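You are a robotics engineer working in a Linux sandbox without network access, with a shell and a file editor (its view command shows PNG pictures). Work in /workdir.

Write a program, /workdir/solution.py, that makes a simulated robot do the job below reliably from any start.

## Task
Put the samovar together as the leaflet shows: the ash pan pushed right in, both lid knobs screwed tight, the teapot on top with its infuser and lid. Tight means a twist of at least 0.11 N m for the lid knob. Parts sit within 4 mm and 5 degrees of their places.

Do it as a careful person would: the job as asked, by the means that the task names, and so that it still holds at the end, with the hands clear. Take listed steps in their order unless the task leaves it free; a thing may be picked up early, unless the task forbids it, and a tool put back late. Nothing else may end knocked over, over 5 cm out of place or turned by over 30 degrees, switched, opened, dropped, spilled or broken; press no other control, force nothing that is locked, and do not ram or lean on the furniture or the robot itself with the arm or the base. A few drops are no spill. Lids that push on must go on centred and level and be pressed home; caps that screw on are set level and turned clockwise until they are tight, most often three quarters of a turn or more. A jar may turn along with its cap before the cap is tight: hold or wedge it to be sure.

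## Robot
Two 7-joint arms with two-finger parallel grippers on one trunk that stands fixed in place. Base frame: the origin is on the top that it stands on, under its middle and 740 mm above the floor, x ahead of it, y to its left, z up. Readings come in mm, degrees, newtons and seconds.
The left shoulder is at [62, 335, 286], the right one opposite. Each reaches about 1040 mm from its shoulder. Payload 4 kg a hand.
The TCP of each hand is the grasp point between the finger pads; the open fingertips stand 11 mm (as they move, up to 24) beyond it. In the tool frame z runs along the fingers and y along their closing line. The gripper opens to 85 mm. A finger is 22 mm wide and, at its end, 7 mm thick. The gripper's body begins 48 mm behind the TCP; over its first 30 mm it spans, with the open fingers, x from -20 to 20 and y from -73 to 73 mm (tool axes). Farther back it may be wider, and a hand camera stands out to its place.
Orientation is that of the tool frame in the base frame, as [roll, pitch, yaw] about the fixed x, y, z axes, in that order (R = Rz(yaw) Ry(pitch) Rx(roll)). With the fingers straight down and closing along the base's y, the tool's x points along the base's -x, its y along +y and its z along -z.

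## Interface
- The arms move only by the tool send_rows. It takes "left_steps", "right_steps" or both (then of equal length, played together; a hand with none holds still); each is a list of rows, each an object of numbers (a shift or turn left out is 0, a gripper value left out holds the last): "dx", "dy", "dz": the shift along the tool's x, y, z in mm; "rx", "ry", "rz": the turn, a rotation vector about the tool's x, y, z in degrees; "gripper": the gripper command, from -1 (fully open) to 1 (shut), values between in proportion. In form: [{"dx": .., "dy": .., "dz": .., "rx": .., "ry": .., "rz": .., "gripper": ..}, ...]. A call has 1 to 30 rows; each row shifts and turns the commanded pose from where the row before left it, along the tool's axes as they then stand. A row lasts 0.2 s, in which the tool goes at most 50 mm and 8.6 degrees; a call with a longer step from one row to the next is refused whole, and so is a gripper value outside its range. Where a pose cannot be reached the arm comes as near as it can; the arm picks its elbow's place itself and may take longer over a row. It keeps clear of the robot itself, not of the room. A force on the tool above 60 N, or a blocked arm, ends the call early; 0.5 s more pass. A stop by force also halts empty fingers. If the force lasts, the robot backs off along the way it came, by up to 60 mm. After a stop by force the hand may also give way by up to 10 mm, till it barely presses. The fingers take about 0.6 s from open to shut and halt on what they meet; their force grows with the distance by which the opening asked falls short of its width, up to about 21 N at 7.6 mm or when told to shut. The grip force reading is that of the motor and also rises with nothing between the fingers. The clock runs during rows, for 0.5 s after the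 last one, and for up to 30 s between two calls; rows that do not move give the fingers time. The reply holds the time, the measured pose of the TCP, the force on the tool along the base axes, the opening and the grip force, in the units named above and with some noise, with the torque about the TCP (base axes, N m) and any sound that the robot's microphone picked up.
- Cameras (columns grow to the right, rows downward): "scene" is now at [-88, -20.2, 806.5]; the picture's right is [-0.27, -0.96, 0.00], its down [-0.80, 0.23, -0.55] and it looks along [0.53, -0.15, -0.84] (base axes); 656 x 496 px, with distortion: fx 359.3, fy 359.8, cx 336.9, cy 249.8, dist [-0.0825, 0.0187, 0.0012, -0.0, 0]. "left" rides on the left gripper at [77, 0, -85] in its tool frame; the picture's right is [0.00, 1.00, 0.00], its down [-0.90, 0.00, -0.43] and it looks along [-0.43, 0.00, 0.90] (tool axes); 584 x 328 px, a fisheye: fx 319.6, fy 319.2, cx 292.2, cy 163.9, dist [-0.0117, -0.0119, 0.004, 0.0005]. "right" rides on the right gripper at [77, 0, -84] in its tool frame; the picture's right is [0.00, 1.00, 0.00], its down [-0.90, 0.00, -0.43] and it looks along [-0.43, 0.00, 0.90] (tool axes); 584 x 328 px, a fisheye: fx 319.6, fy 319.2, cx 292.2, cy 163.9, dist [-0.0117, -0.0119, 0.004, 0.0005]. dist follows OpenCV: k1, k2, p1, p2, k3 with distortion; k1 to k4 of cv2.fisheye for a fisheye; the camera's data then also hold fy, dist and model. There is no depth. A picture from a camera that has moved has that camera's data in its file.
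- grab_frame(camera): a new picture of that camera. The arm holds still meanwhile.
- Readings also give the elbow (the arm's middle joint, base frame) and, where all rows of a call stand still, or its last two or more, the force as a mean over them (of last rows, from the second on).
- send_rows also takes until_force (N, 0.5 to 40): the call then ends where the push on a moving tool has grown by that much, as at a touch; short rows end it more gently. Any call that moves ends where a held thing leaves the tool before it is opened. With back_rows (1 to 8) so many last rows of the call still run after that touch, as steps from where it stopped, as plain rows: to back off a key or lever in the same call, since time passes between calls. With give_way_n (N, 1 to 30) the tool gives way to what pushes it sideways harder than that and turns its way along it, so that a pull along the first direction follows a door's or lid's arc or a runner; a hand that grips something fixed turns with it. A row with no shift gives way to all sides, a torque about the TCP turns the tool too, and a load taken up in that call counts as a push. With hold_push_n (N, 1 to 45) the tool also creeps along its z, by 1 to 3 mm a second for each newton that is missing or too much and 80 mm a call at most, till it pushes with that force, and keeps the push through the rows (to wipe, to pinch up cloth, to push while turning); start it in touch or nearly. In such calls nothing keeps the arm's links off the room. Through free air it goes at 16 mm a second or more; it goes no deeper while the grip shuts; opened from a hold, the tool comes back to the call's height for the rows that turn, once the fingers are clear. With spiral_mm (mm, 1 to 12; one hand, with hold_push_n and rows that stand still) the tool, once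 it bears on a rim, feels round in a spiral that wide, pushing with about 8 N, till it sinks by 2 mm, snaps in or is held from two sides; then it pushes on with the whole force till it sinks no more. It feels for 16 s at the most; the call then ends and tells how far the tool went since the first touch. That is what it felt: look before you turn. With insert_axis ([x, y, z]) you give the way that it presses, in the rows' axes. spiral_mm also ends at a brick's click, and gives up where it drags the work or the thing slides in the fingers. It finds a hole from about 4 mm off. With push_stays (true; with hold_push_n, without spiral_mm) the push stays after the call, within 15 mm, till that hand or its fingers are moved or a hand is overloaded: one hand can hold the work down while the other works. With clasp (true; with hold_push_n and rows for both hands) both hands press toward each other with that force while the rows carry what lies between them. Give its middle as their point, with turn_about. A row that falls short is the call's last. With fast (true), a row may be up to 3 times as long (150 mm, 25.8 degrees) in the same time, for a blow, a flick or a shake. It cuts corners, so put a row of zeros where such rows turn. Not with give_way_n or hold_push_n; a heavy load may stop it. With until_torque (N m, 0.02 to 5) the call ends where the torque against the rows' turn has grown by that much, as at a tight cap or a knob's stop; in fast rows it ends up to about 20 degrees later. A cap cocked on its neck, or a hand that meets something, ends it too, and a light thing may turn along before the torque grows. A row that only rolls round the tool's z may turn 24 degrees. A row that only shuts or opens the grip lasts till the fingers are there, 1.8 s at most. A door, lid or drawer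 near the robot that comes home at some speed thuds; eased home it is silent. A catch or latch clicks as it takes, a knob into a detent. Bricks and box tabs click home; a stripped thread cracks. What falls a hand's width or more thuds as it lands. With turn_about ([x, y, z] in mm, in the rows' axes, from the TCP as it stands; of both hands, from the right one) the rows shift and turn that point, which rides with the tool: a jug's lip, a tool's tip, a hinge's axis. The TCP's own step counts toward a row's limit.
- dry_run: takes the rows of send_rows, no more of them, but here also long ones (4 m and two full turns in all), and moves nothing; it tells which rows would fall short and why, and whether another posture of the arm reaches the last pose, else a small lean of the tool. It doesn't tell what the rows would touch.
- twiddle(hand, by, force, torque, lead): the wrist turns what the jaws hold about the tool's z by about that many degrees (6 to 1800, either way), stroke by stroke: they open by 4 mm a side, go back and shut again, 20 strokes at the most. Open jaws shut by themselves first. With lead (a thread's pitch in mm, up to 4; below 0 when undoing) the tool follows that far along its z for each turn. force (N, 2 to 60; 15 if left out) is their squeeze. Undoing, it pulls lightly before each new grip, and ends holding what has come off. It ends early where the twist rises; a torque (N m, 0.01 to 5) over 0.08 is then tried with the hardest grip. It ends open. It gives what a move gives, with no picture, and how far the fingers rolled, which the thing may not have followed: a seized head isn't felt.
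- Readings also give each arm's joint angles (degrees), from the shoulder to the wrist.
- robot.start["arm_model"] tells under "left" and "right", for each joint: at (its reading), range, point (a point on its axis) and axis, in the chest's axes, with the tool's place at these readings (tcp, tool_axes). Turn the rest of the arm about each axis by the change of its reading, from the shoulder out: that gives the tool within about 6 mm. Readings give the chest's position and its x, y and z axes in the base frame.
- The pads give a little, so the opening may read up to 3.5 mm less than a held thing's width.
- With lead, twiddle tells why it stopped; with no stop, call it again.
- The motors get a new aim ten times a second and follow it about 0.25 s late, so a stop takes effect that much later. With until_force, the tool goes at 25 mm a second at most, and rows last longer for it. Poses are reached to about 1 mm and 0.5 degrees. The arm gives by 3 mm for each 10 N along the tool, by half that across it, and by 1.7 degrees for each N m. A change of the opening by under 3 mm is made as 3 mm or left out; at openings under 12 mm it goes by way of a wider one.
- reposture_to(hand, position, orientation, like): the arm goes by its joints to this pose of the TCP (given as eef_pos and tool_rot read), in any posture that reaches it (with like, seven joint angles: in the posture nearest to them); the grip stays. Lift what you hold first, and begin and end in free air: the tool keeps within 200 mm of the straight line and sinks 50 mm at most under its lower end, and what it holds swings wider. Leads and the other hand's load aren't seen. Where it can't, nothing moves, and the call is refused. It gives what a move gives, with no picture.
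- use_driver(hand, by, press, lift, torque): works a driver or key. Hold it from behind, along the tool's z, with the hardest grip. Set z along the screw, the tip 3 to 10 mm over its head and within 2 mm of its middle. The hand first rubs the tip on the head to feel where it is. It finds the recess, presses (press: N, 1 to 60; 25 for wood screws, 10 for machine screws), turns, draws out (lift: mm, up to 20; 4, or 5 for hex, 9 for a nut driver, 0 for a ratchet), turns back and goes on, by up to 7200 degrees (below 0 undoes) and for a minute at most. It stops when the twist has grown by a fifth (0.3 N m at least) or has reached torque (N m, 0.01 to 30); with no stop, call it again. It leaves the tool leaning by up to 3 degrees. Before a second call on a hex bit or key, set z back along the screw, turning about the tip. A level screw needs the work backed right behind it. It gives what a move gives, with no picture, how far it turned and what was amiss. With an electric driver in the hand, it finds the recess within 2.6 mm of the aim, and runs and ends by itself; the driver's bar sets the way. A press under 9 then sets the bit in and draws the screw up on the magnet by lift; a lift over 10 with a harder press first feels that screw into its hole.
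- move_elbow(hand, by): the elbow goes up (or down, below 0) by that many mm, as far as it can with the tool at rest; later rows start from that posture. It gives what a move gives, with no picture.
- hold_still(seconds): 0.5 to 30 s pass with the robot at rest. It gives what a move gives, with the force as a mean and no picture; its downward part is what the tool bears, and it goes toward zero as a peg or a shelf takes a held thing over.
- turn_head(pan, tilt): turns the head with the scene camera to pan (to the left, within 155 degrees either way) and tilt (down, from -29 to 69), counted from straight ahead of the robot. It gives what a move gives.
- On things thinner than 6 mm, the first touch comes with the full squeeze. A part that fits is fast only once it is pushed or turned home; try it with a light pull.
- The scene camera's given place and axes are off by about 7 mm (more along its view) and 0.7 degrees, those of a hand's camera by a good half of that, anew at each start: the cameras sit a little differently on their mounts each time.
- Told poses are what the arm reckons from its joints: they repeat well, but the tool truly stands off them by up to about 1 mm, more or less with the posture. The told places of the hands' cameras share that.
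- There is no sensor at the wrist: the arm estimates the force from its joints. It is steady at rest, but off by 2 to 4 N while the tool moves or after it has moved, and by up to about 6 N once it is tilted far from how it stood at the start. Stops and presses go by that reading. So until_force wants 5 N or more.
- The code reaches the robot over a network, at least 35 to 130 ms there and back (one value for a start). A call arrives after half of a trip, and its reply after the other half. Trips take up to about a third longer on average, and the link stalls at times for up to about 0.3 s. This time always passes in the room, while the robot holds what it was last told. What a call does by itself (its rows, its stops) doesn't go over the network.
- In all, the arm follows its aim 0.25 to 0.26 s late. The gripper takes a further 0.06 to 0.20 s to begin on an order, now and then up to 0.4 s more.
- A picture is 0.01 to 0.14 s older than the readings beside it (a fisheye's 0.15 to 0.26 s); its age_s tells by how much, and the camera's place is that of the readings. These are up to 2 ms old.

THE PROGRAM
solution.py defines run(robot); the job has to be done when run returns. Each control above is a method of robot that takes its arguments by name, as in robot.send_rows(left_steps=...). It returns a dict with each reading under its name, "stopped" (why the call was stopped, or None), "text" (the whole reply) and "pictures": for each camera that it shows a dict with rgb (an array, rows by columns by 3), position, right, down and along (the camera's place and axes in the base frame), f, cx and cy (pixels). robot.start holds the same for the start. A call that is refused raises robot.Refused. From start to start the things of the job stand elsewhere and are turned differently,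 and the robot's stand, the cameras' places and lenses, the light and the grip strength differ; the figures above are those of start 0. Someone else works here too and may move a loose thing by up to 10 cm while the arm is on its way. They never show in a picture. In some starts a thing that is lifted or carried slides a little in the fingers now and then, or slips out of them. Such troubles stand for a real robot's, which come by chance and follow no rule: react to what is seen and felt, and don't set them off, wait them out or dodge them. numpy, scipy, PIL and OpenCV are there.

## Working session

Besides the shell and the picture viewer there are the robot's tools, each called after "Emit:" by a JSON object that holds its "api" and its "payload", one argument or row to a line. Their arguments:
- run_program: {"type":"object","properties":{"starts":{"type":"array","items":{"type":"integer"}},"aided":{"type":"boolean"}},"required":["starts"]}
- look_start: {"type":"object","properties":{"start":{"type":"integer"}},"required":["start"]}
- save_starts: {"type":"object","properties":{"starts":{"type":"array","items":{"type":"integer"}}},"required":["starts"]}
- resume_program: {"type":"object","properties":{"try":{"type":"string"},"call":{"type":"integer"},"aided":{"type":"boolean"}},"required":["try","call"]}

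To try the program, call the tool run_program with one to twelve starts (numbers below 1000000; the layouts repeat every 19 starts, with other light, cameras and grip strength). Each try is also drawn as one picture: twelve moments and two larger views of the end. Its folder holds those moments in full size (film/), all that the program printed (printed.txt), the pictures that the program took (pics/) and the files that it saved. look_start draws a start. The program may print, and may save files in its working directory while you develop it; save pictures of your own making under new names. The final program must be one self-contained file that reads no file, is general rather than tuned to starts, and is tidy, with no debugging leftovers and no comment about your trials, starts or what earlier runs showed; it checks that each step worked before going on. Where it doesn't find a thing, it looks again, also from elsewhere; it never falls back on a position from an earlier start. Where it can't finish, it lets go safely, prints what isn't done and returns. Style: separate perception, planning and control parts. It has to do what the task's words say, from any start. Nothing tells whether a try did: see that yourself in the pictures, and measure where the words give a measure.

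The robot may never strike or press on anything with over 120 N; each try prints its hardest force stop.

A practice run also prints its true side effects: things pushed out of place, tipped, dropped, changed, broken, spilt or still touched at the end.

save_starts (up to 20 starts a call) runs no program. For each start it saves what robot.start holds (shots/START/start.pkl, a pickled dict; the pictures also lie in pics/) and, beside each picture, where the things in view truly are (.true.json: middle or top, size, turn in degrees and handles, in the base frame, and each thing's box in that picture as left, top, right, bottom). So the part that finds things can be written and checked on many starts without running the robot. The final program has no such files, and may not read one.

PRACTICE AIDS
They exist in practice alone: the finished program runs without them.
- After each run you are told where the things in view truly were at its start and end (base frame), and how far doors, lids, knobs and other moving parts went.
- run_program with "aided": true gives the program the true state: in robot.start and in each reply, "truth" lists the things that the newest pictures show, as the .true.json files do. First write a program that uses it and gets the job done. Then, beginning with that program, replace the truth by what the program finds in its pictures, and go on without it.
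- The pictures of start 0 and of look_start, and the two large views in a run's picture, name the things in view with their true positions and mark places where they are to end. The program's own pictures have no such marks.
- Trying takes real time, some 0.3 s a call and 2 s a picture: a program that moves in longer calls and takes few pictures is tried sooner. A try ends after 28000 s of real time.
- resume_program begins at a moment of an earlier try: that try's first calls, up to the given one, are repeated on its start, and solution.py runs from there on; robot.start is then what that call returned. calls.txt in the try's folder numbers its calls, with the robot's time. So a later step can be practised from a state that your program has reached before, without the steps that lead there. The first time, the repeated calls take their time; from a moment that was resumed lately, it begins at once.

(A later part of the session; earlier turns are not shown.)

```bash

    # Getting about

    def use(self, hand):
        """Parks the other arm, so that this one can work."""
        idle = other(hand)
        if gap(self.rig.tool(idle), self.rig.arms[idle].tool_pose(self.planner.parks[idle]))[0] > 30:
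            self.hand = idle
            self.travel(self.planner.parks[idle])
        self.hand = hand

    def surroundings(self):
        """The world without the part in the hand, and the balls of the hand with that part."""
        balls = hand_balls(self.rig.opening(self.hand))
        if not self.load:
            return self.world, balls
        return self.world.changed(**{self.load.name: None}), np.vstack([balls, load_balls(kind_of(self.load.name), self.load.held)])

    def travel(self, q):
        rig, hand = self.rig, self.hand
        world, balls = self.surroundings()
        path = self.planner.route(world, hand, rig.posture(hand), q, balls, rig.posture(other(hand)))
        if path is None:
            raise Trouble(f"the {hand} arm finds no free way")
        for end in path:
            start = rig.posture(hand)
            for waypoint in np.linspace(start, end, int(np.abs(end - start).max() / 70) + 2)[1:]:
                require(rig.swing_to(hand, waypoint))

    def roll_to(self, angle):
        """Turns the last joint to that angle, or as far towards it as there is room."""
        rig, hand = self.rig, self.hand
        world, balls = self.surroundings()
        q = np.linspace(rig.posture(hand), np.append(rig.posture(hand)[:6], angle), 40)
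        room = self.planner.room(world, hand, q, balls, rig.posture(other(hand)))
        free = q[np.minimum.accumulate(room) > min(room[0] - 2, 8)]
        require(rig.roll(hand, free[-1, 6] - q[0, 6]))

    def back_out(self):
        while self.way_out:
            self.rig.line(self.hand, self.way_out.pop())

    # Looking

    def look(self, camera=None):
        if self.load:
            self.world.things[self.load.name] = self.rig.tool(self.hand) @ self.load.held
        camera = camera or self.hand
        return self.watcher.picture(camera, self.rig.frame(camera), self.rig.bodies())

    def look_at(self, point, distance=300.0):
        """Takes a picture of a point with the hand that gets there best; None if neither can."""
        views = {hand: self.planner.view(self.world, hand, point, distance, self.rig.posture(hand)) for hand in HANDS}
        if not any(views.values()):
            return None
        self.use(min((hand for hand in HANDS if views[hand]), key=lambda hand: views[hand].cost))
        self.travel(views[self.hand].q)
        return self.look()

    def get_bearings(self):
        """Finds the table, the wall and the boiler before the arms go anywhere."""
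        rig, watcher = self.rig, self.watcher
        pictures = [watcher.picture(camera, data, rig.bodies()) for camera, data in rig.robot.start["pictures"].items()]
        watcher.read_room(pictures)
        for angle in (70, -70, 0):
            if "boiler" in self.world.things and watcher.drawings > 4.5:
                break
            for hand in HANDS:
                rig.line(hand, moved(rig.aims[hand], 45 * Z))
                rig.roll(hand, angle - rig.posture(hand)[6])
            pictures += [self.look(camera) for camera in (*HANDS, "scene")]
            watcher.read_room(pictures)
        if "boiler" not in self.world.things:
            raise Trouble("the boiler is nowhere to be seen")
        return pictures

    def calibrate(self, hand):
        """Views the boiler from two heights and two sides, and returns the pictures."""
        rig, point = self.rig, apply(self.world.things["boiler"], (0, 0, 180))
        view = self.planner.view(self.world, hand, point, 170.0, rig.posture(hand), 100.0)
        if not view:
            return []
        self.use(hand)
        self.travel(view.q)
        side = 1 if view.q[6] > 0 else -1
        self.roll_to(side * max(70, abs(view.q[6])))
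        pictures = [self.look()]
        self.watcher.sight_boiler(pictures[0])
        self.roll_to(rig.posture(hand)[6] - 170 * side)
        pictures.append(self.look())
        self.watcher.sight_boiler(pictures[1])
        self.way_out = [rig.aims[hand]]
        require(rig.line(hand, rig.aims[hand] @ shift(z=100)))
        pictures.append(self.look())
        self.roll_to(rig.posture(hand)[6] + 170 * side)
        pictures.append(self.look())
        self.way_out = [rig.aims[hand] @ shift(z=-60)]
        self.back_out()
        self.watcher.calibrate_hand(pictures)
        return pictures

    def survey(self):
        watcher = self.watcher
        pictures = self.get_bearings()
        self.planner.choose_parks(self.world, self.rig.postures())
        close = []
        for hand in HANDS:
            close += self.calibrate(hand)
        self.use(other(self.hand))
        pictures.append(self.look("scene"))
        watcher.world = self.world.changed(lid=None)
        heads = [picture for picture in pictures if picture.camera == "scene"]
        watcher.calibrate_head(heads)
        watcher.read_room(heads + close)
        watcher.review(heads[-1])
        for picture in close[0::4] + close[1::4]:
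            watcher.review(picture)
        watcher.calibrate_head(heads)
        watcher.review(heads[-1])
        if watcher.drawings < 8:
            picture = self.look_at(self.world.middle("leaflet"), 330.0)
            watcher.read_room(heads + close + [picture] * bool(picture))
        self.planner.choose_parks(self.world, self.rig.postures())

    def search(self, name, looks):
        """Looks at the likeliest places that have not been searched, till the thing is found."""
        for _ in range(looks):
            spot = self.watcher.spot_to_search(name) if name in self.watcher.missing() else None
            if spot is None:
                break
            picture = self.look_at(spot)
            if picture:
                self.watcher.review(picture)
            self.watcher.give_up_on(spot)

    # Handling

    def grip_pose(self, plan):
        """The tool's pose for the planned grip on the part as it now lies."""
        name, grip = plan.name, plan.grip
        if name in self.watcher.lost:
            raise Trouble(f"the {name} has gone")
        T = nearest_alike(kind_of(name), self.world.things[name], plan.pick.T @ inverse(grip.T)) @ grip.T
        distance, angle = gap(T, plan.pick.T)
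        if distance > 20 or angle > 15 or swept_room(self.world, T[None], hand_balls(grip.spread))[0] < 0:
            raise Trouble(f"the {name} lies otherwise than planned")
        return T

    def take(self, plan):
        rig, watcher, hand, name, grip = self.rig, self.watcher, plan.hand, plan.name, plan.grip
        self.use(hand)
        rig.open_to(hand, grip.spread)
        self.travel(plan.pick.q)
        pictures = [self.look()]
        watcher.review(pictures[0])
        T = self.grip_pose(plan)
        self.way_out = [T @ shift(z=-HOVER)]
        require(rig.line(hand, T @ shift(z=-50)) or rig.line(hand, T @ shift(z=-28), 5, until_force=8))
        pictures.append(self.look())
        watcher.measure(pictures, name)
        T = self.grip_pose(plan)
        require(rig.line(hand, T @ shift(z=-20)) or rig.line(hand, T, 5, until_force=8))
        rig.open_to(hand, 0)
        if abs(rig.opening(hand) - grip.width) > 4:
            rig.open_to(hand, grip.spread)
            watcher.lose(name, fell=True)
            raise Trouble(f"the fingers missed the {name}")
        tool = rig.tool(hand)
        off = inverse(tool) @ T
        held = shift(off[0, 3], 0, off[2, 3]) @ turn(Y, rotvec(off[:3, :3])[1]) @ inverse(grip.T)
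        self.load = Load(name, grip, held, held, held)
        self.load.seemed = watcher.in_fingers(self.look(), name, tool, held)
        self.way_out = []
        require(rig.line(hand, moved(rig.aims[hand], 15 * Z), 5) or rig.line(hand, moved(rig.aims[hand], (LIFT - 15) * Z)))

    def check_load(self, picture):
        """Finds out whether the part is still in the fingers, and how it lies there."""
        load, tool = self.load, self.rig.tool(self.hand)
        if self.rig.opening(self.hand) < 5:
            raise Trouble(f"the {load.name} slipped out")
        first = load.taken if load.seemed is None else load.seemed
        seems = self.watcher.in_fingers(picture, load.name, tool, load.held @ inverse(load.taken) @ first)
        if seems is not None:
            slid = self.watcher.apart(picture, load.name, tool @ first, tool @ seems) > 0.7
            load.held = seems @ inverse(first) @ load.taken if slid else load.taken
            self.world.things[load.name] = tool @ load.held

    def tool_for(self, goal):
        """The tool's pose, near its present one, that brings the part in the fingers to a goal."""
        load = self.load
        return nearest_alike(kind_of(load.name), goal, self.rig.tool(self.hand) @ load.held) @ inverse(load.held)

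    def let_go(self):
        """Opens the fingers and backs off; returns two pictures of the part."""
        rig, hand, load = self.rig, self.hand, self.load
        self.world.things[load.name] = rig.tool(hand) @ load.held
        self.load, self.way_out = None, [rig.tool(hand) @ shift(z=-HOVER)]
        rig.open_to(hand, load.grip.spread)
        require(rig.line(hand, rig.aims[hand] @ shift(z=-28), 10))
        pictures = [self.look()]
        self.back_out()
        return pictures + [self.look()]

    def put_down(self, stance):
        """Sets the part in the fingers down on the table."""
        rig, hand, load = self.rig, self.hand, self.load
        goal = stance.T @ inverse(load.grip.T)
        self.travel(stance.q)
        self.check_load(self.look())
        T = self.tool_for(goal)
        self.way_out = [moved(T, LIFT * Z)]
        require(rig.line(hand, moved(T, 10 * Z)))
        rig.line(hand, moved(T, -5 * Z), 1.5, until_force=6)
        pictures = self.let_go()
        self.world.things[load.name] = pose([*self.world.things[load.name][:2, 3], goal[2, 3]], goal[:3, :3])
        self.watcher.fallen.add(kind_of(load.name))
        self.watcher.measure(pictures, load.name)

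    def aim_at(self, seat):
        """Looks at the part in the fingers and at its seat; returns the tool's pose that seats it."""
        picture = self.look()
        self.check_load(picture)
        boiler = self.world.things["boiler"]
        self.watcher.follow_samovar(picture, apply(boiler, seat.place - np.multiply(seat.way, seat.depth * (seat.way[2] < 0))))
        return self.tool_for(self.world.goal(seat))

    def insert(self, seat, T):
        """Feels the part into its seat, trying a little aside when it bears too early."""
        rig, hand = self.rig, self.hand
        for dx, dy in POKES:
            aim = moved(T, (dx, dy, 0))
            require(rig.line(hand, moved(aim, (seat.depth + 3) * Z), 10))
            stages = [(seat.depth - 6, 1.5), (4, 4.5)] * (seat.depth > 15) + [(-3, 1.5)]
            any(rig.line(hand, moved(aim, height * Z), step, until_force=6) for height, step in stages)
            if rig.tool(hand)[2, 3] - T[2, 3] < seat.slack:
                return
            require(rig.line(hand, moved(rig.aims[hand], (T[2, 3] + seat.depth + 3 - rig.tool(hand)[2, 3]) * Z), 10))
        raise Trouble(f"the {seat.name} does not go in")

    def screw_on(self):
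        rig, hand = self.rig, self.hand
        for _ in range(4):
            if rig.twiddle(hand, by=1080, torque=TIGHT, lead=1.0, force=20):
                return
        raise Trouble("the knob does not get tight")

    def slide_in(self, seat, T):
        """Slides the pan into its slot."""
        rig, hand = self.rig, self.hand
        way = self.world.things["boiler"][:3, :3] @ seat.way
        T = moved(T, 3 * Z)
        self.way_out.append(moved(T, -(seat.depth + 10) * way))
        require(rig.line(hand, self.way_out[-1]))
        T = moved(self.aim_at(seat), 3 * Z)
        require(rig.line(hand, moved(T, -(seat.depth + 3) * way)))
        require(rig.line(hand, moved(T, -(seat.depth - 14) * way), 1.5, until_force=5))
        rig.line(hand, moved(T, -5 * way), 3, until_force=5) or rig.line(hand, moved(T, 2 * way), 1.5, until_force=5)
        rig.line(hand, moved(rig.aims[hand], -3 * Z), 1.5, until_force=5)

    def fit_in(self, stance, seat):
        rig, hand, kind = self.rig, self.hand, kind_of(seat.name)
        self.travel(stance.q)
        self.way_out = [rig.aims[hand]]
        T = self.aim_at(seat)
        if gap(T, stance.T)[0] > 40:
            raise Trouble("the samovar stands elsewhere")
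        if kind == "pan":
            self.slide_in(seat, T)
        else:
            if kind == "knob":
                require(rig.line(hand, moved(T, (seat.depth + 15) * Z)))
                self.roll_to(-150)
                T = self.tool_for(self.world.goal(seat))
            require(rig.line(hand, moved(T, (seat.depth + 6) * Z)))
            self.insert(seat, self.aim_at(seat))
            if kind == "knob":
                self.screw_on()
        pictures = self.let_go()
        self.watcher.follow_samovar(pictures[-1])
        if not self.watcher.inspect(pictures, seat.name):
            self.watcher.lose(seat.name, fell=True)
            raise Trouble(f"the {seat.name} is not on its seat")
        goal = self.world.goal(seat)
        seen = nearest_alike(kind, self.world.things[seat.name], goal)
        distance, angle = gap(seen, goal)
        if distance > 3.5 or angle > 4.5:
            raise Trouble(f"the {seat.name} sits {distance:.0f} mm and {angle:.0f} degrees off")
        self.world.things[seat.name] = pose([*seen[:2, 3], goal[2, 3]], swing(seen[:3, 2], Z) @ seen[:3, :3])
        self.world.fitted.append(seat.name)

    def recover(self):
        """Gets the working hand back to free air and empties it."""
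        rig, hand, load = self.rig, self.hand, self.load
        if load and rig.opening(hand) < 5:
            self.world.things[load.name] = resting(kind_of(load.name), (0, 0), *rig.tool(hand)[:2, 3])
            self.watcher.lose(load.name, fell=True)
            self.load = None
        self.back_out()
        if self.load:
            load.grip = Grip(inverse(load.held), load.grip.width, load.grip.lean, load.grip.spread, 0.0)
            stance = self.planner.set_down(self.world, load.name, hand, load.grip, rig.posture(hand))
            if not stance:
                raise Trouble(f"there is no place to put the {load.name} down")
            self.put_down(stance)

    def advance(self, seat):
        """Does one transfer towards getting a part on its seat."""
        watcher, name = self.watcher, seat.name
        watcher.review(self.look("scene"))
        for each in watcher.missing():
            self.search(each, 12 if each == name else 2)
        if name in watcher.missing():
            watcher.lose(name, fell=True)
            raise Trouble(f"the {name} is nowhere to be seen")
        question = self.world, name, self.world.goal(seat), seat, self.rig.postures()
        plan = self.planner.next_transfer(*question) or self.planner.make_way(*question)
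        if not plan:
            raise Trouble(f"there is no way to bring the {name} to its seat")
        self.take(plan)
        if plan.seated:
            self.fit_in(plan.place, seat)
        else:
            self.put_down(plan.place)

    def fit(self, seat):
        for _ in range(10):
            try:
                self.recover()
                self.advance(seat)
            except Trouble as trouble:
                print(f"{seat.name}: {trouble}")
            if seat.name in self.world.fitted:
                return
        raise Trouble(f"the {seat.name} could not be fitted")

    def assemble(self):
        self.survey()
        for seat in SEATS:
            self.fit(seat)
        self.use(other(self.hand))


def run(robot):
    job = Job(robot)
    try:
        job.assemble()
    except Trouble as trouble:
        print(trouble)
    undone = [seat.name for seat in SEATS if seat.name not in job.world.fitted]
    print("Not done: " + ", ".join(undone) if undone else "The samovar is assembled.")
E
PYTHONPATH=dev python3 - <<'E'
from ed import sub
sub('c_parts.py',('''    way: tuple = (0, 0, -1)
''','''    way: tuple = (0, 0, -1)
    slack: float = 2.5  # how far short of its place it may bear
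'''),('(-STUD, 0, 174.0), 12)','(-STUD, 0, 174.0), 12, slack=10.5)'),('(STUD, 0, 174.0), 12)','(STUD, 0, 174.0), 12, slack=10.5)'))
E
cat > dev/build.py <<'E'
# build.py [dev]  -> solution.py ; with 'dev' appends the tracing harness
import sys,glob
parts=[]
for f in sorted(glob.glob('/workdir/src/[a-z]_*.py')):
    parts.append(''.join(l for l in open(f) if not l.rstrip().endswith('# DEV')).strip('\n'))
s='\n\n\n'.join(parts)+'\n'
if len(sys.argv)>1:
    s+="\n\nimport sys\nsys.path.insert(0,'/workdir/dev')\nimport harness\nrun=harness.wrap(globals(),%r)\n"%(sys.argv[2:],)
open('/workdir/solution.py','w').write(s);print(len(s.splitlines()),'lines')
E
cat > dev/harness.py <<'E'
# tracing + recording of all robot replies (for offline replay)
import pickle,time,json,warnings,numpy as np,traceback,sys,zlib
np.set_printoptions(suppress=True,linewidth=220,precision=2)
NAMES={'samovar boiler':'boiler','ash pan':'pan','tap handle':'handle','charcoal insert':'insert','boiler lid':'lid','teapot ring':'ring','enamel teapot':'teapot','tea infuser':'infuser','teapot lid':'potlid','lid knob':'knob','small parts block':'block','samovar leaflet':'leaflet'}
class Rec:
    def __init__(s,robot,record):
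        s.r=robot;s.start=robot.start;s.Refused=robot.Refused;s.f=open('rec.pkl','wb') if record else None;s.n=0;s.truth=robot.start.get('truth');s.put(('start',{},robot.start))
    def put(s,x):
        if s.f: pickle.dump(x,s.f);s.f.flush()
    def __getattr__(s,k):
        def f(**a):
            s.n+=1
            try: r=getattr(s.r,k)(**a)
            except s.Refused as e: s.put((k,a,str(e)));raise
            s.put((k,a,r))
            if k=='grab_frame': s.truth=r.get('truth')
            return r
        return f
def wrap(G,opts,record=True):
    g=type('G',(),{})();g.__dict__=G;run0=G['run'];S={}
    def P(*a): print('[%d t%.0f c%.0f]'%(S['rec'].n,S['job'].rig.reading['time_s'],time.process_time()-S['c0']),*a,flush=True)
    def after(cls,name,fn):
        f=getattr(cls,name)
        def w(self,*a,**k):
            r=f(self,*a,**k)
            try: fn(self,r,*a,**k)
            except Exception: traceback.print_exc(file=sys.stdout)
            return r
        setattr(cls,name,w)
    def before(cls,name,fn):
        f=getattr(cls,name)
        def w(self,*a,**k):
            fn(self,*a,**k);return f(self,*a,**k)
        setattr(cls,name,w)
    def vec(T): return np.r_[T[:3,3],g.rotvec(T[:3,:3])]
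    def tr(name,T=None):
        t=S['rec'].truth;w=S['job'].world
        if not t or (T is None and name not in w.things): return ''
        T=w.things[name] if T is None else T;k=g.kind_of(name);c=g.apply(T,g.SHAPES[k].centre)
        L=[x for x in t if NAMES.get(x['name'])==k]
        if not L: return ''
        x=min(L,key=lambda x:np.linalg.norm(c-x['centre']))
        return '<%s est-true %s yaw %s tilt %.1f/%s>'%(name,(c-x['centre']).round(1),'%.1f'%g.wrap(g.heading(T[:3,0])-x['yaw'],360/g.REPEATS[k]) if g.REPEATS[k]<24 else '-',g.angle_between(T[:3,2],g.Z),x['tilt'])
    G['P'],G['tr'],G['S']=P,tr,S
    before(g.Job,'__init__',lambda j,r:S.update(job=j))
    def mv(rig,r,hand,aim,control,args):
        T=rig.tool(hand);rd=rig.reading;guard='until_force' in args or 'until_torque' in args
        q=np.array(args['like']) if 'like' in args else None
        if r or guard or rd.get('heard') or (q is not None and np.abs(rig.posture(hand)-q).max()>8):
            P('   ',control[:4],hand,'at',T[:3,3].round(1),'err',(T[:3,3]-aim[:3,3]).round(1),'F',rig.force(hand),'op',rig.opening(hand),rd.get('heard') or '',(r or '')[:70],'' if q is None else (q.round(),rig.posture(hand).round()))
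    after(g.Rig,'move',mv)
    after(g.Rig,'twiddle',lambda rig,r,hand,**k:P('    twiddle',rig.tool(hand)[:3,3],rig.posture(hand).round(),{k:v for k,v in rig.reading.items() if not k.startswith(('left','right','chest','text','pictures','truth','head '))}))
    W=g.Watcher
    after(W,'read_room',lambda w,r,p:P('room',w.world.table[1]*2,'drawings %.1f'%w.drawings,w.world.things['leaflet'][:2,3].round(),tr('leaflet'),tr('boiler')))
    after(W,'calibrate_hand',lambda w,r,p:P('mount',p[0].camera,vec(w.mounts[p[0].camera]),[round(g.judge(x,w.world.things,'boiler').quality,2) for x in p],tr('boiler')))
    after(W,'calibrate_head',lambda w,r,p:P('mount scene',vec(w.mounts['scene'])))
    def rv0(w,p,*a): S['old']=dict(w.world.things)
    def rv(w,r,p,*a):
        ch=['%s %s'%(n,'new' if n not in S['old'] else '%.0f'%np.linalg.norm(g.apply(S['old'][n],g.SHAPES[g.kind_of(n)].centre)-w.world.middle(n))) for n,T in w.world.things.items() if n not in S['old'] or np.linalg.norm(g.apply(S['old'][n],g.SHAPES[g.kind_of(n)].centre)-w.world.middle(n))>6]
        if ch or w.missing(): P('  review',p.camera,'changed',ch,'missing',w.missing())
    before(W,'review',rv0);after(W,'review',rv)
    def qs(w,ps,n): return ' '.join('%.2f/%.2f/%.2f'%(v.share,v.edges,v.colours) for v in (g.judge(p,w.world.things,n) for p in ps))
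    after(W,'measure',lambda w,r,ps,n:P('  measure',n,w.world.middle(n).round(1),qs(w,ps,n),tr(n)))
    def ins(w,r,ps,n):
        seat=[s for s in g.SEATS if s.name==n][0];goal=w.world.goal(seat);T=g.nearest_alike(g.kind_of(n),w.world.things[n],goal)
        P('  inspect',n,r,'off',vec(g.inverse(goal)@T),qs(w,ps,n),tr(n))
    after(W,'inspect',ins)
    def fs0(w,*a): S['b']=w.world.things['boiler']
    before(W,'follow_samovar',fs0)
    after(W,'follow_samovar',lambda w,r,p,f=None:P('  samovar moved',vec(g.inverse(S['b'])@w.world.things['boiler'])[[0,1,5]],qs(w,[p],'lid' if 'lid' in w.world.fitted else 'boiler'),tr('boiler')))
    def inf(w,r,p,n,tool,held):
        if r is None: P('  in fingers',n,'unseen',tr(n));return
        l=S['job'].load;s=g.shift(z=15);v=g.judge(p,{**w.world.things,n:tool@r},n)
        P('  in fingers',n,vec(g.inverse(s)@r@g.inverse(l.taken)@s),'px %.2f'%w.apart(p,n,tool@(l.taken if l.seemed is None else l.seemed),tool@r),'%.2f/%.2f/%.2f'%(v.share,v.edges,v.colours),'op',S['job'].rig.opening(S['job'].hand),tr(n,tool@l.taken))
    after(W,'in_fingers',inf)
    before(g.Job,'take',lambda j,t:P('TAKE',t.name,t.hand,'seat' if t.seated else 'table %s'%t.place.T[:2,3].round(),'lean',t.grip.lean,'w',t.grip.width,'cost %.0f'%t.cost,t.pick.q.round(),t.place.q.round()))
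    before(g.Job,'look_at',lambda j,p,*a:P('LOOK AT',p))
    after(g.Job,'insert',lambda j,r,seat,T:P('  inserted',seat.name,'short %.1f'%(j.rig.tool(j.hand)[2,3]-T[2,3])))
    def run(robot):
        warnings.simplefilter('ignore');S['c0']=time.process_time();S['rec']=Rec(robot,record);t0=time.time()
        for o in opts: exec(open(o).read() if o.endswith('.py') else o,G)
        try: run0(S['rec'])
        except Exception: traceback.print_exc(file=sys.stdout)
        P('END real %.0f s'%(time.time()-t0))
    return run
E
cat > dev/replay.py <<'E'
# replay.py run_dir [opts]: feeds the recorded replies to the current source (open loop)
import sys,pickle,subprocess,glob
sys.path[:0]=['/workdir/dev','/workdir/src']
def records(d):
    f=open(glob.glob('/workdir/runs/%s*/rec.pkl'%d)[0],'rb')
    while True:
        try: yield pickle.load(f)
        except EOFError: return
class Fake:
    class Refused(Exception): pass
    def __init__(s,d): s.it=records(d);s.start=next(s.it)[2]
    def __getattr__(s,k):
        def f(**a):
            x=next(s.it,None)
            if x is None or x[0]!=k: raise SystemExit('diverged: %s vs %s'%(k,x and x[0]))
            if isinstance(x[2],str): raise s.Refused(x[2])
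            return x[2]
        return f
def load(src=None):
    G={'__name__':'sol'};import types;m=types.ModuleType('sol');sys.modules['sol']=m;G=m.__dict__
    for f in [src] if src else sorted(glob.glob('/workdir/src/[a-z]_*.py')):
        t=''.join('\n' if l.rstrip().endswith('# DEV') else l for l in open(f)).split('\nimport sys\n')[0]
        exec(compile(t,f,'exec'),G)
    return G
if __name__=='__main__':
    import harness
    harness.wrap(load(),sys.argv[2:],False)(Fake(sys.argv[1]))
E
python3 dev/build.py dev && python3 -c "
import ast;ast.parse(open('/workdir/solution.py').read())"; python3 -m pyflakes solution.py 2>&1 | head; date
```

```text
2093 lines
python3.13: No module named pyflakes
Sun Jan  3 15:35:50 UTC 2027
```

```bash
cd /workdir && ls -la . src dev && wc -l src/*.py
```

```text
.:
total 140
drwxr-xr-x  8 agent agent   4096 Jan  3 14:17 .
drwxr-xr-x 22 root  root    4096 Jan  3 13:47 ..
drwxr-xr-x  3 agent agent   4096 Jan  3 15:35 dev
drwxr-xr-x  2 agent agent   4096 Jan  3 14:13 pics
drwxr-xr-x  9 agent agent   4096 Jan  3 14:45 runs
drwxr-xr-x 21 agent agent   4096 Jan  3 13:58 shots
-rw-r--r--  1 agent agent 106154 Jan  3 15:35 solution.py
drwxr-xr-x  3 agent agent   4096 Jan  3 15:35 src
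drwxr-xr-x  3 agent agent   4096 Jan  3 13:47 start0

dev:
total 148
drwxr-xr-x 3 agent agent  4096 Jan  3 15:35 .
drwxr-xr-x 8 agent agent  4096 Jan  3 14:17 ..
drwxr-xr-x 2 agent agent  4096 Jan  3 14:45 __pycache__
-rw-r--r-- 1 agent agent   498 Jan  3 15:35 build.py
-rw-r--r-- 1 agent agent  1865 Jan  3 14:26 colors.py
-rw-r--r-- 1 agent agent  1841 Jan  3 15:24 colstat.py
-rw-r--r-- 1 agent agent   196 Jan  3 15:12 ed.py
-rw-r--r-- 1 agent agent  6069 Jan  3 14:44 exp1.py
-rw-r--r-- 1 agent agent   588 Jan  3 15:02 fing.py
-rw-r--r-- 1 agent agent  1253 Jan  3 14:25 fit1.py
-rw-r--r-- 1 agent agent 19710 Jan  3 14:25 fit17.pkl
-rw-r--r-- 1 agent agent  6106 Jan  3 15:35 harness.py
-rw-r--r-- 1 agent agent  4760 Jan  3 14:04 kin0.py
-rw-r--r-- 1 agent agent   521 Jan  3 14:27 lay.py
-rw-r--r-- 1 agent agent  6874 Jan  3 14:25 measure.py
-rw-r--r-- 1 agent agent  2656 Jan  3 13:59 mlib.py
-rw-r--r-- 1 agent agent   558 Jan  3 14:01 mont.py
-rw-r--r-- 1 agent agent  5811 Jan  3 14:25 params.py
-rw-r--r-- 1 agent agent  5348 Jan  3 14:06 plan0.py
-rw-r--r-- 1 agent agent   966 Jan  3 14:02 rect.py
-rw-r--r-- 1 agent agent  1160 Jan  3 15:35 replay.py
-rw-r--r-- 1 agent agent  2426 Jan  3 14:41 simplan.py
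-rw-r--r-- 1 agent agent  4112 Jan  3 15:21 tables.pkl
-rw-r--r-- 1 agent agent  1024 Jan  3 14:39 tabs.py
-rw-r--r-- 1 agent agent  1055 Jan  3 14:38 tw.py
-rw-r--r-- 1 agent agent  2278 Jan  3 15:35 vt.py

src:
total 132
drwxr-xr-x 3 agent agent  4096 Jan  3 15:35 .
drwxr-xr-x 8 agent agent  4096 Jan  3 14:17 ..
drwxr-xr-x 2 agent agent  4096 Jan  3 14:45 __pycache__
-rw-r--r-- 1 agent agent  2560 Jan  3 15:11 a_base.py
-rw-r--r-- 1 agent agent  8667 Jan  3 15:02 b_shape.py
-rw-r--r-- 1 agent agent 10528 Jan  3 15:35 c_parts.py
-rw-r--r-- 1 agent agent  9032 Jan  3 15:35 d_body.py
-rw-r--r-- 1 agent agent 10496 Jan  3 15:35 e_camera.py
-rw-r--r-- 1 agent agent 16366 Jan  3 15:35 f_vision.py
-rw-r--r-- 1 agent agent 11356 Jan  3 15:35 f_watch.py
-rw-r--r-- 1 agent agent 16311 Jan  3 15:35 g_plan.py
-rw-r--r-- 1 agent agent  3862 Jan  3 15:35 h_control.py
-rw-r--r-- 1 agent agent 17167 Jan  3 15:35 i_job.py
   102 src/a_base.py
   155 src/b_shape.py
   210 src/c_parts.py
   168 src/d_body.py
   215 src/e_camera.py
   280 src/f_vision.py
   202 src/f_watch.py
   289 src/g_plan.py
    85 src/h_control.py
   385 src/i_job.py
  2091 total
```

```bash
cd /workdir && cat src/i_job.py
```

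```text
from h_control import *  # DEV

# ======================================================================================
# The job
# ======================================================================================

TIGHT = 0.16  # N m
POKES = [(0.0, 0.0)] + [(r * np.cos(a), r * np.sin(a)) for r in (1.3, 2.6) for a in np.radians([0, 180, 60, 240, 120, 300])]


@dataclass
class Load:
    """A part in the fingers. Its poses are in the tool's frame."""
    name: str
    grip: Grip
    taken: np.ndarray  # as it lay when the fingers shut
    seemed: np.ndarray  # as the camera saw it then
    held: np.ndarray  # as it lies now


def require(stopped):
    if stopped:
        raise Trouble(stopped)


class Job:
    def __init__(self, robot):
        self.rig, self.watcher = Rig(robot), Watcher()
        self.planner = Planner(self.rig.arms)
        self.hand, self.load = "left", None
        self.way_out = []  # tool poses through which the working hand gets back to free air

    @property
    def world(self):
        return self.watcher.world

    # Getting about

    def use(self, hand):
        """Parks the other arm, so that this one can work."""
        idle = other(hand)
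        if gap(self.rig.tool(idle), self.rig.arms[idle].tool_pose(self.planner.parks[idle]))[0] > 30:
            self.hand = idle
            self.travel(self.planner.parks[idle])
        self.hand = hand

    def surroundings(self):
        """The world without the part in the hand, and the balls of the hand with that part."""
        balls = hand_balls(self.rig.opening(self.hand))
        if not self.load:
            return self.world, balls
        return self.world.changed(**{self.load.name: None}), np.vstack([balls, load_balls(kind_of(self.load.name), self.load.held)])

    def travel(self, q):
        rig, hand = self.rig, self.hand
        world, balls = self.surroundings()
        path = self.planner.route(world, hand, rig.posture(hand), q, balls, rig.posture(other(hand)))
        if path is None:
            raise Trouble(f"the {hand} arm finds no free way")
        for end in path:
            start = rig.posture(hand)
            for waypoint in np.linspace(start, end, int(np.abs(end - start).max() / 70) + 2)[1:]:
                require(rig.swing_to(hand, waypoint))

    def roll_to(self, angle):
        """Turns the last joint to that angle, or as far towards it as there is room."""
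        rig, hand = self.rig, self.hand
        world, balls = self.surroundings()
        q = np.linspace(rig.posture(hand), np.append(rig.posture(hand)[:6], angle), 40)
        room = self.planner.room(world, hand, q, balls, rig.posture(other(hand)))
        free = q[np.minimum.accumulate(room) > min(room[0] - 2, 8)]
        require(rig.roll(hand, free[-1, 6] - q[0, 6]))

    def back_out(self):
        while self.way_out:
            self.rig.line(self.hand, self.way_out.pop())

    # Looking

    def look(self, camera=None):
        if self.load:
            self.world.things[self.load.name] = self.rig.tool(self.hand) @ self.load.held
        camera = camera or self.hand
        return self.watcher.picture(camera, self.rig.frame(camera), self.rig.bodies())

    def look_at(self, point, distance=300.0):
        """Takes a picture of a point with the hand that gets there best; None if neither can."""
        views = {hand: self.planner.view(self.world, hand, point, distance, self.rig.posture(hand)) for hand in HANDS}
        if not any(views.values()):
            return None
        self.use(min((hand for hand in HANDS if views[hand]), key=lambda hand: views[hand].cost))
        self.travel(views[self.hand].q)
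        return self.look()

    def get_bearings(self):
        """Finds the table, the wall and the boiler before the arms go anywhere."""
        rig, watcher = self.rig, self.watcher
        pictures = [watcher.picture(camera, data, rig.bodies()) for camera, data in rig.robot.start["pictures"].items()]
        watcher.read_room(pictures)
        for angle in (70, -70, 0):
            if "boiler" in self.world.things and watcher.drawings > 4.5:
                break
            for hand in HANDS:
                rig.line(hand, moved(rig.aims[hand], 45 * Z))
                rig.roll(hand, angle - rig.posture(hand)[6])
            pictures += [self.look(camera) for camera in (*HANDS, "scene")]
            watcher.read_room(pictures)
        if "boiler" not in self.world.things:
            raise Trouble("the boiler is nowhere to be seen")
        return pictures

    def calibrate(self, hand):
        """Views the boiler from two heights and two sides, and returns the pictures."""
        rig, point = self.rig, apply(self.world.things["boiler"], (0, 0, 180))
        view = self.planner.view(self.world, hand, point, 170.0, rig.posture(hand), 100.0)
        if not view:
            return []
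        self.use(hand)
        self.travel(view.q)
        side = 1 if view.q[6] > 0 else -1
        self.roll_to(side * max(70, abs(view.q[6])))
        pictures = [self.look()]
        self.watcher.sight_boiler(pictures[0])
        self.roll_to(rig.posture(hand)[6] - 170 * side)
        pictures.append(self.look())
        self.watcher.sight_boiler(pictures[1])
        self.way_out = [rig.aims[hand]]
        require(rig.line(hand, rig.aims[hand] @ shift(z=100)))
        pictures.append(self.look())
        self.roll_to(rig.posture(hand)[6] + 170 * side)
        pictures.append(self.look())
        self.way_out = [rig.aims[hand] @ shift(z=-60)]
        self.back_out()
        self.watcher.calibrate_hand(pictures)
        return pictures

    def survey(self):
        watcher = self.watcher
        pictures = self.get_bearings()
        self.planner.choose_parks(self.world, self.rig.postures())
        close = []
        for hand in HANDS:
            close += self.calibrate(hand)
        self.use(other(self.hand))
        pictures.append(self.look("scene"))
        watcher.world = self.world.changed(lid=None)
        heads = [picture for picture in pictures if picture.camera == "scene"]
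        watcher.calibrate_head(heads)
        watcher.read_room(heads + close)
        watcher.review(heads[-1])
        for picture in close[0::4] + close[1::4]:
            watcher.review(picture)
        watcher.calibrate_head(heads)
        watcher.review(heads[-1])
        if watcher.drawings < 8:
            picture = self.look_at(self.world.middle("leaflet"), 330.0)
            watcher.read_room(heads + close + [picture] * bool(picture))
        self.planner.choose_parks(self.world, self.rig.postures())

    def search(self, name, looks):
        """Looks at the likeliest places that have not been searched, till the thing is found."""
        for _ in range(looks):
            spot = self.watcher.spot_to_search(name) if name in self.watcher.missing() else None
            if spot is None:
                break
            picture = self.look_at(spot)
            if picture:
                self.watcher.review(picture)
            self.watcher.give_up_on(spot)

    # Handling

    def grip_pose(self, plan):
        """The tool's pose for the planned grip on the part as it now lies."""
        name, grip = plan.name, plan.grip
        if name in self.watcher.lost:
            raise Trouble(f"the {name} has gone")
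        T = nearest_alike(kind_of(name), self.world.things[name], plan.pick.T @ inverse(grip.T)) @ grip.T
        distance, angle = gap(T, plan.pick.T)
        if distance > 20 or angle > 15 or swept_room(self.world, T[None], hand_balls(grip.spread))[0] < 0:
            raise Trouble(f"the {name} lies otherwise than planned")
        return T

    def take(self, plan):
        rig, watcher, hand, name, grip = self.rig, self.watcher, plan.hand, plan.name, plan.grip
        self.use(hand)
        rig.open_to(hand, grip.spread)
        self.travel(plan.pick.q)
        pictures = [self.look()]
        watcher.review(pictures[0])
        T = self.grip_pose(plan)
        self.way_out = [T @ shift(z=-HOVER)]
        require(rig.line(hand, T @ shift(z=-50)) or rig.line(hand, T @ shift(z=-28), 5, until_force=8))
        pictures.append(self.look())
        watcher.measure(pictures, name)
        T = self.grip_pose(plan)
        require(rig.line(hand, T @ shift(z=-20)) or rig.line(hand, T, 5, until_force=8))
        rig.open_to(hand, 0)
        if abs(rig.opening(hand) - grip.width) > 4:
            rig.open_to(hand, grip.spread)
            watcher.lose(name, fell=True)
            raise Trouble(f"the fingers missed the {name}")
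        tool = rig.tool(hand)
        off = inverse(tool) @ T
        held = shift(off[0, 3], 0, off[2, 3]) @ turn(Y, rotvec(off[:3, :3])[1]) @ inverse(grip.T)
        self.load = Load(name, grip, held, held, held)
        self.load.seemed = watcher.in_fingers(self.look(), name, tool, held)
        self.way_out = []
        require(rig.line(hand, moved(rig.aims[hand], 15 * Z), 5) or rig.line(hand, moved(rig.aims[hand], (LIFT - 15) * Z)))

    def check_load(self, picture):
        """Finds out whether the part is still in the fingers, and how it lies there."""
        load, tool = self.load, self.rig.tool(self.hand)
        if self.rig.opening(self.hand) < 5:
            raise Trouble(f"the {load.name} slipped out")
        first = load.taken if load.seemed is None else load.seemed
        seems = self.watcher.in_fingers(picture, load.name, tool, load.held @ inverse(load.taken) @ first)
        if seems is not None:
            slid = self.watcher.apart(picture, load.name, tool @ first, tool @ seems) > 0.7
            load.held = seems @ inverse(first) @ load.taken if slid else load.taken
            self.world.things[load.name] = tool @ load.held

    def tool_for(self, goal):
        """The tool's pose, near its present one, that brings the part in the fingers to a goal."""
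        load = self.load
        return nearest_alike(kind_of(load.name), goal, self.rig.tool(self.hand) @ load.held) @ inverse(load.held)

    def let_go(self):
        """Opens the fingers and backs off; returns two pictures of the part."""
        rig, hand, load = self.rig, self.hand, self.load
        self.world.things[load.name] = rig.tool(hand) @ load.held
        self.load, self.way_out = None, [rig.tool(hand) @ shift(z=-HOVER)]
        rig.open_to(hand, load.grip.spread)
        require(rig.line(hand, rig.aims[hand] @ shift(z=-28), 10))
        pictures = [self.look()]
        self.back_out()
        return pictures + [self.look()]

    def put_down(self, stance):
        """Sets the part in the fingers down on the table."""
        rig, hand, load = self.rig, self.hand, self.load
        goal = stance.T @ inverse(load.grip.T)
        self.travel(stance.q)
        self.check_load(self.look())
        T = self.tool_for(goal)
        self.way_out = [moved(T, LIFT * Z)]
        require(rig.line(hand, moved(T, 10 * Z)))
        rig.line(hand, moved(T, -5 * Z), 1.5, until_force=6)
        pictures = self.let_go()
        self.world.things[load.name] = pose([*self.world.things[load.name][:2, 3], goal[2, 3]], goal[:3, :3])
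        self.watcher.fallen.add(kind_of(load.name))
        self.watcher.measure(pictures, load.name)

    def aim_at(self, seat):
        """Looks at the part in the fingers and at its seat; returns the tool's pose that seats it."""
        picture = self.look()
        self.check_load(picture)
        boiler = self.world.things["boiler"]
        self.watcher.follow_samovar(picture, apply(boiler, seat.place - np.multiply(seat.way, seat.depth * (seat.way[2] < 0))))
        return self.tool_for(self.world.goal(seat))

    def insert(self, seat, T):
        """Feels the part into its seat, trying a little aside when it bears too early."""
        rig, hand = self.rig, self.hand
        for dx, dy in POKES:
            aim = moved(T, (dx, dy, 0))
            require(rig.line(hand, moved(aim, (seat.depth + 3) * Z), 10))
            stages = [(seat.depth - 6, 1.5), (4, 4.5)] * (seat.depth > 15) + [(-3, 1.5)]
            any(rig.line(hand, moved(aim, height * Z), step, until_force=6) for height, step in stages)
            if rig.tool(hand)[2, 3] - T[2, 3] < seat.slack:
                return
            require(rig.line(hand, moved(rig.aims[hand], (T[2, 3] + seat.depth + 3 - rig.tool(hand)[2, 3]) * Z), 10))
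        raise Trouble(f"the {seat.name} does not go in")

    def screw_on(self):
        rig, hand = self.rig, self.hand
        for _ in range(4):
            if rig.twiddle(hand, by=1080, torque=TIGHT, lead=1.0, force=20):
                return
        raise Trouble("the knob does not get tight")

    def slide_in(self, seat, T):
        """Slides the pan into its slot."""
        rig, hand = self.rig, self.hand
        way = self.world.things["boiler"][:3, :3] @ seat.way
        T = moved(T, 3 * Z)
        self.way_out.append(moved(T, -(seat.depth + 10) * way))
        require(rig.line(hand, self.way_out[-1]))
        T = moved(self.aim_at(seat), 3 * Z)
        require(rig.line(hand, moved(T, -(seat.depth + 3) * way)))
        require(rig.line(hand, moved(T, -(seat.depth - 14) * way), 1.5, until_force=5))
        rig.line(hand, moved(T, -5 * way), 3, until_force=5) or rig.line(hand, moved(T, 2 * way), 1.5, until_force=5)
        rig.line(hand, moved(rig.aims[hand], -3 * Z), 1.5, until_force=5)

    def fit_in(self, stance, seat):
        rig, hand, kind = self.rig, self.hand, kind_of(seat.name)
        self.travel(stance.q)
        self.way_out = [rig.aims[hand]]
        T = self.aim_at(seat)
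        if gap(T, stance.T)[0] > 40:
            raise Trouble("the samovar stands elsewhere")
        if kind == "pan":
            self.slide_in(seat, T)
        else:
            if kind == "knob":
                require(rig.line(hand, moved(T, (seat.depth + 15) * Z)))
                self.roll_to(-150)
                T = self.tool_for(self.world.goal(seat))
            require(rig.line(hand, moved(T, (seat.depth + 6) * Z)))
            self.insert(seat, self.aim_at(seat))
            if kind == "knob":
                self.screw_on()
        pictures = self.let_go()
        self.watcher.follow_samovar(pictures[-1])
        if not self.watcher.inspect(pictures, seat.name):
            self.watcher.lose(seat.name, fell=True)
            raise Trouble(f"the {seat.name} is not on its seat")
        goal = self.world.goal(seat)
        seen = nearest_alike(kind, self.world.things[seat.name], goal)
        distance, angle = gap(seen, goal)
        if distance > 3.5 or angle > 4.5:
            raise Trouble(f"the {seat.name} sits {distance:.0f} mm and {angle:.0f} degrees off")
        self.world.things[seat.name] = pose([*seen[:2, 3], goal[2, 3]], swing(seen[:3, 2], Z) @ seen[:3, :3])
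        self.world.fitted.append(seat.name)

    def recover(self):
        """Gets the working hand back to free air and empties it."""
        rig, hand, load = self.rig, self.hand, self.load
        if load and rig.opening(hand) < 5:
            self.world.things[load.name] = resting(kind_of(load.name), (0, 0), *rig.tool(hand)[:2, 3])
            self.watcher.lose(load.name, fell=True)
            self.load = None
        self.back_out()
        if self.load:
            load.grip = Grip(inverse(load.held), load.grip.width, load.grip.lean, load.grip.spread, 0.0)
            stance = self.planner.set_down(self.world, load.name, hand, load.grip, rig.posture(hand))
            if not stance:
                raise Trouble(f"there is no place to put the {load.name} down")
            self.put_down(stance)

    def advance(self, seat):
        """Does one transfer towards getting a part on its seat."""
        watcher, name = self.watcher, seat.name
        watcher.review(self.look("scene"))
        for each in watcher.missing():
            self.search(each, 12 if each == name else 2)
        if name in watcher.missing():
            watcher.lose(name, fell=True)
            raise Trouble(f"the {name} is nowhere to be seen")
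        question = self.world, name, self.world.goal(seat), seat, self.rig.postures()
        plan = self.planner.next_transfer(*question) or self.planner.make_way(*question)
        if not plan:
            raise Trouble(f"there is no way to bring the {name} to its seat")
        self.take(plan)
        if plan.seated:
            self.fit_in(plan.place, seat)
        else:
            self.put_down(plan.place)

    def fit(self, seat):
        for _ in range(10):
            try:
                self.recover()
                self.advance(seat)
            except Trouble as trouble:
                print(f"{seat.name}: {trouble}")
            if seat.name in self.world.fitted:
                return
        raise Trouble(f"the {seat.name} could not be fitted")

    def assemble(self):
        self.survey()
        for seat in SEATS:
            self.fit(seat)
        self.use(other(self.hand))


def run(robot):
    job = Job(robot)
    try:
        job.assemble()
    except Trouble as trouble:
        print(trouble)
    undone = [seat.name for seat in SEATS if seat.name not in job.world.fitted]
    print("Not done: " + ", ".join(undone) if undone else "The samovar is assembled.")
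```

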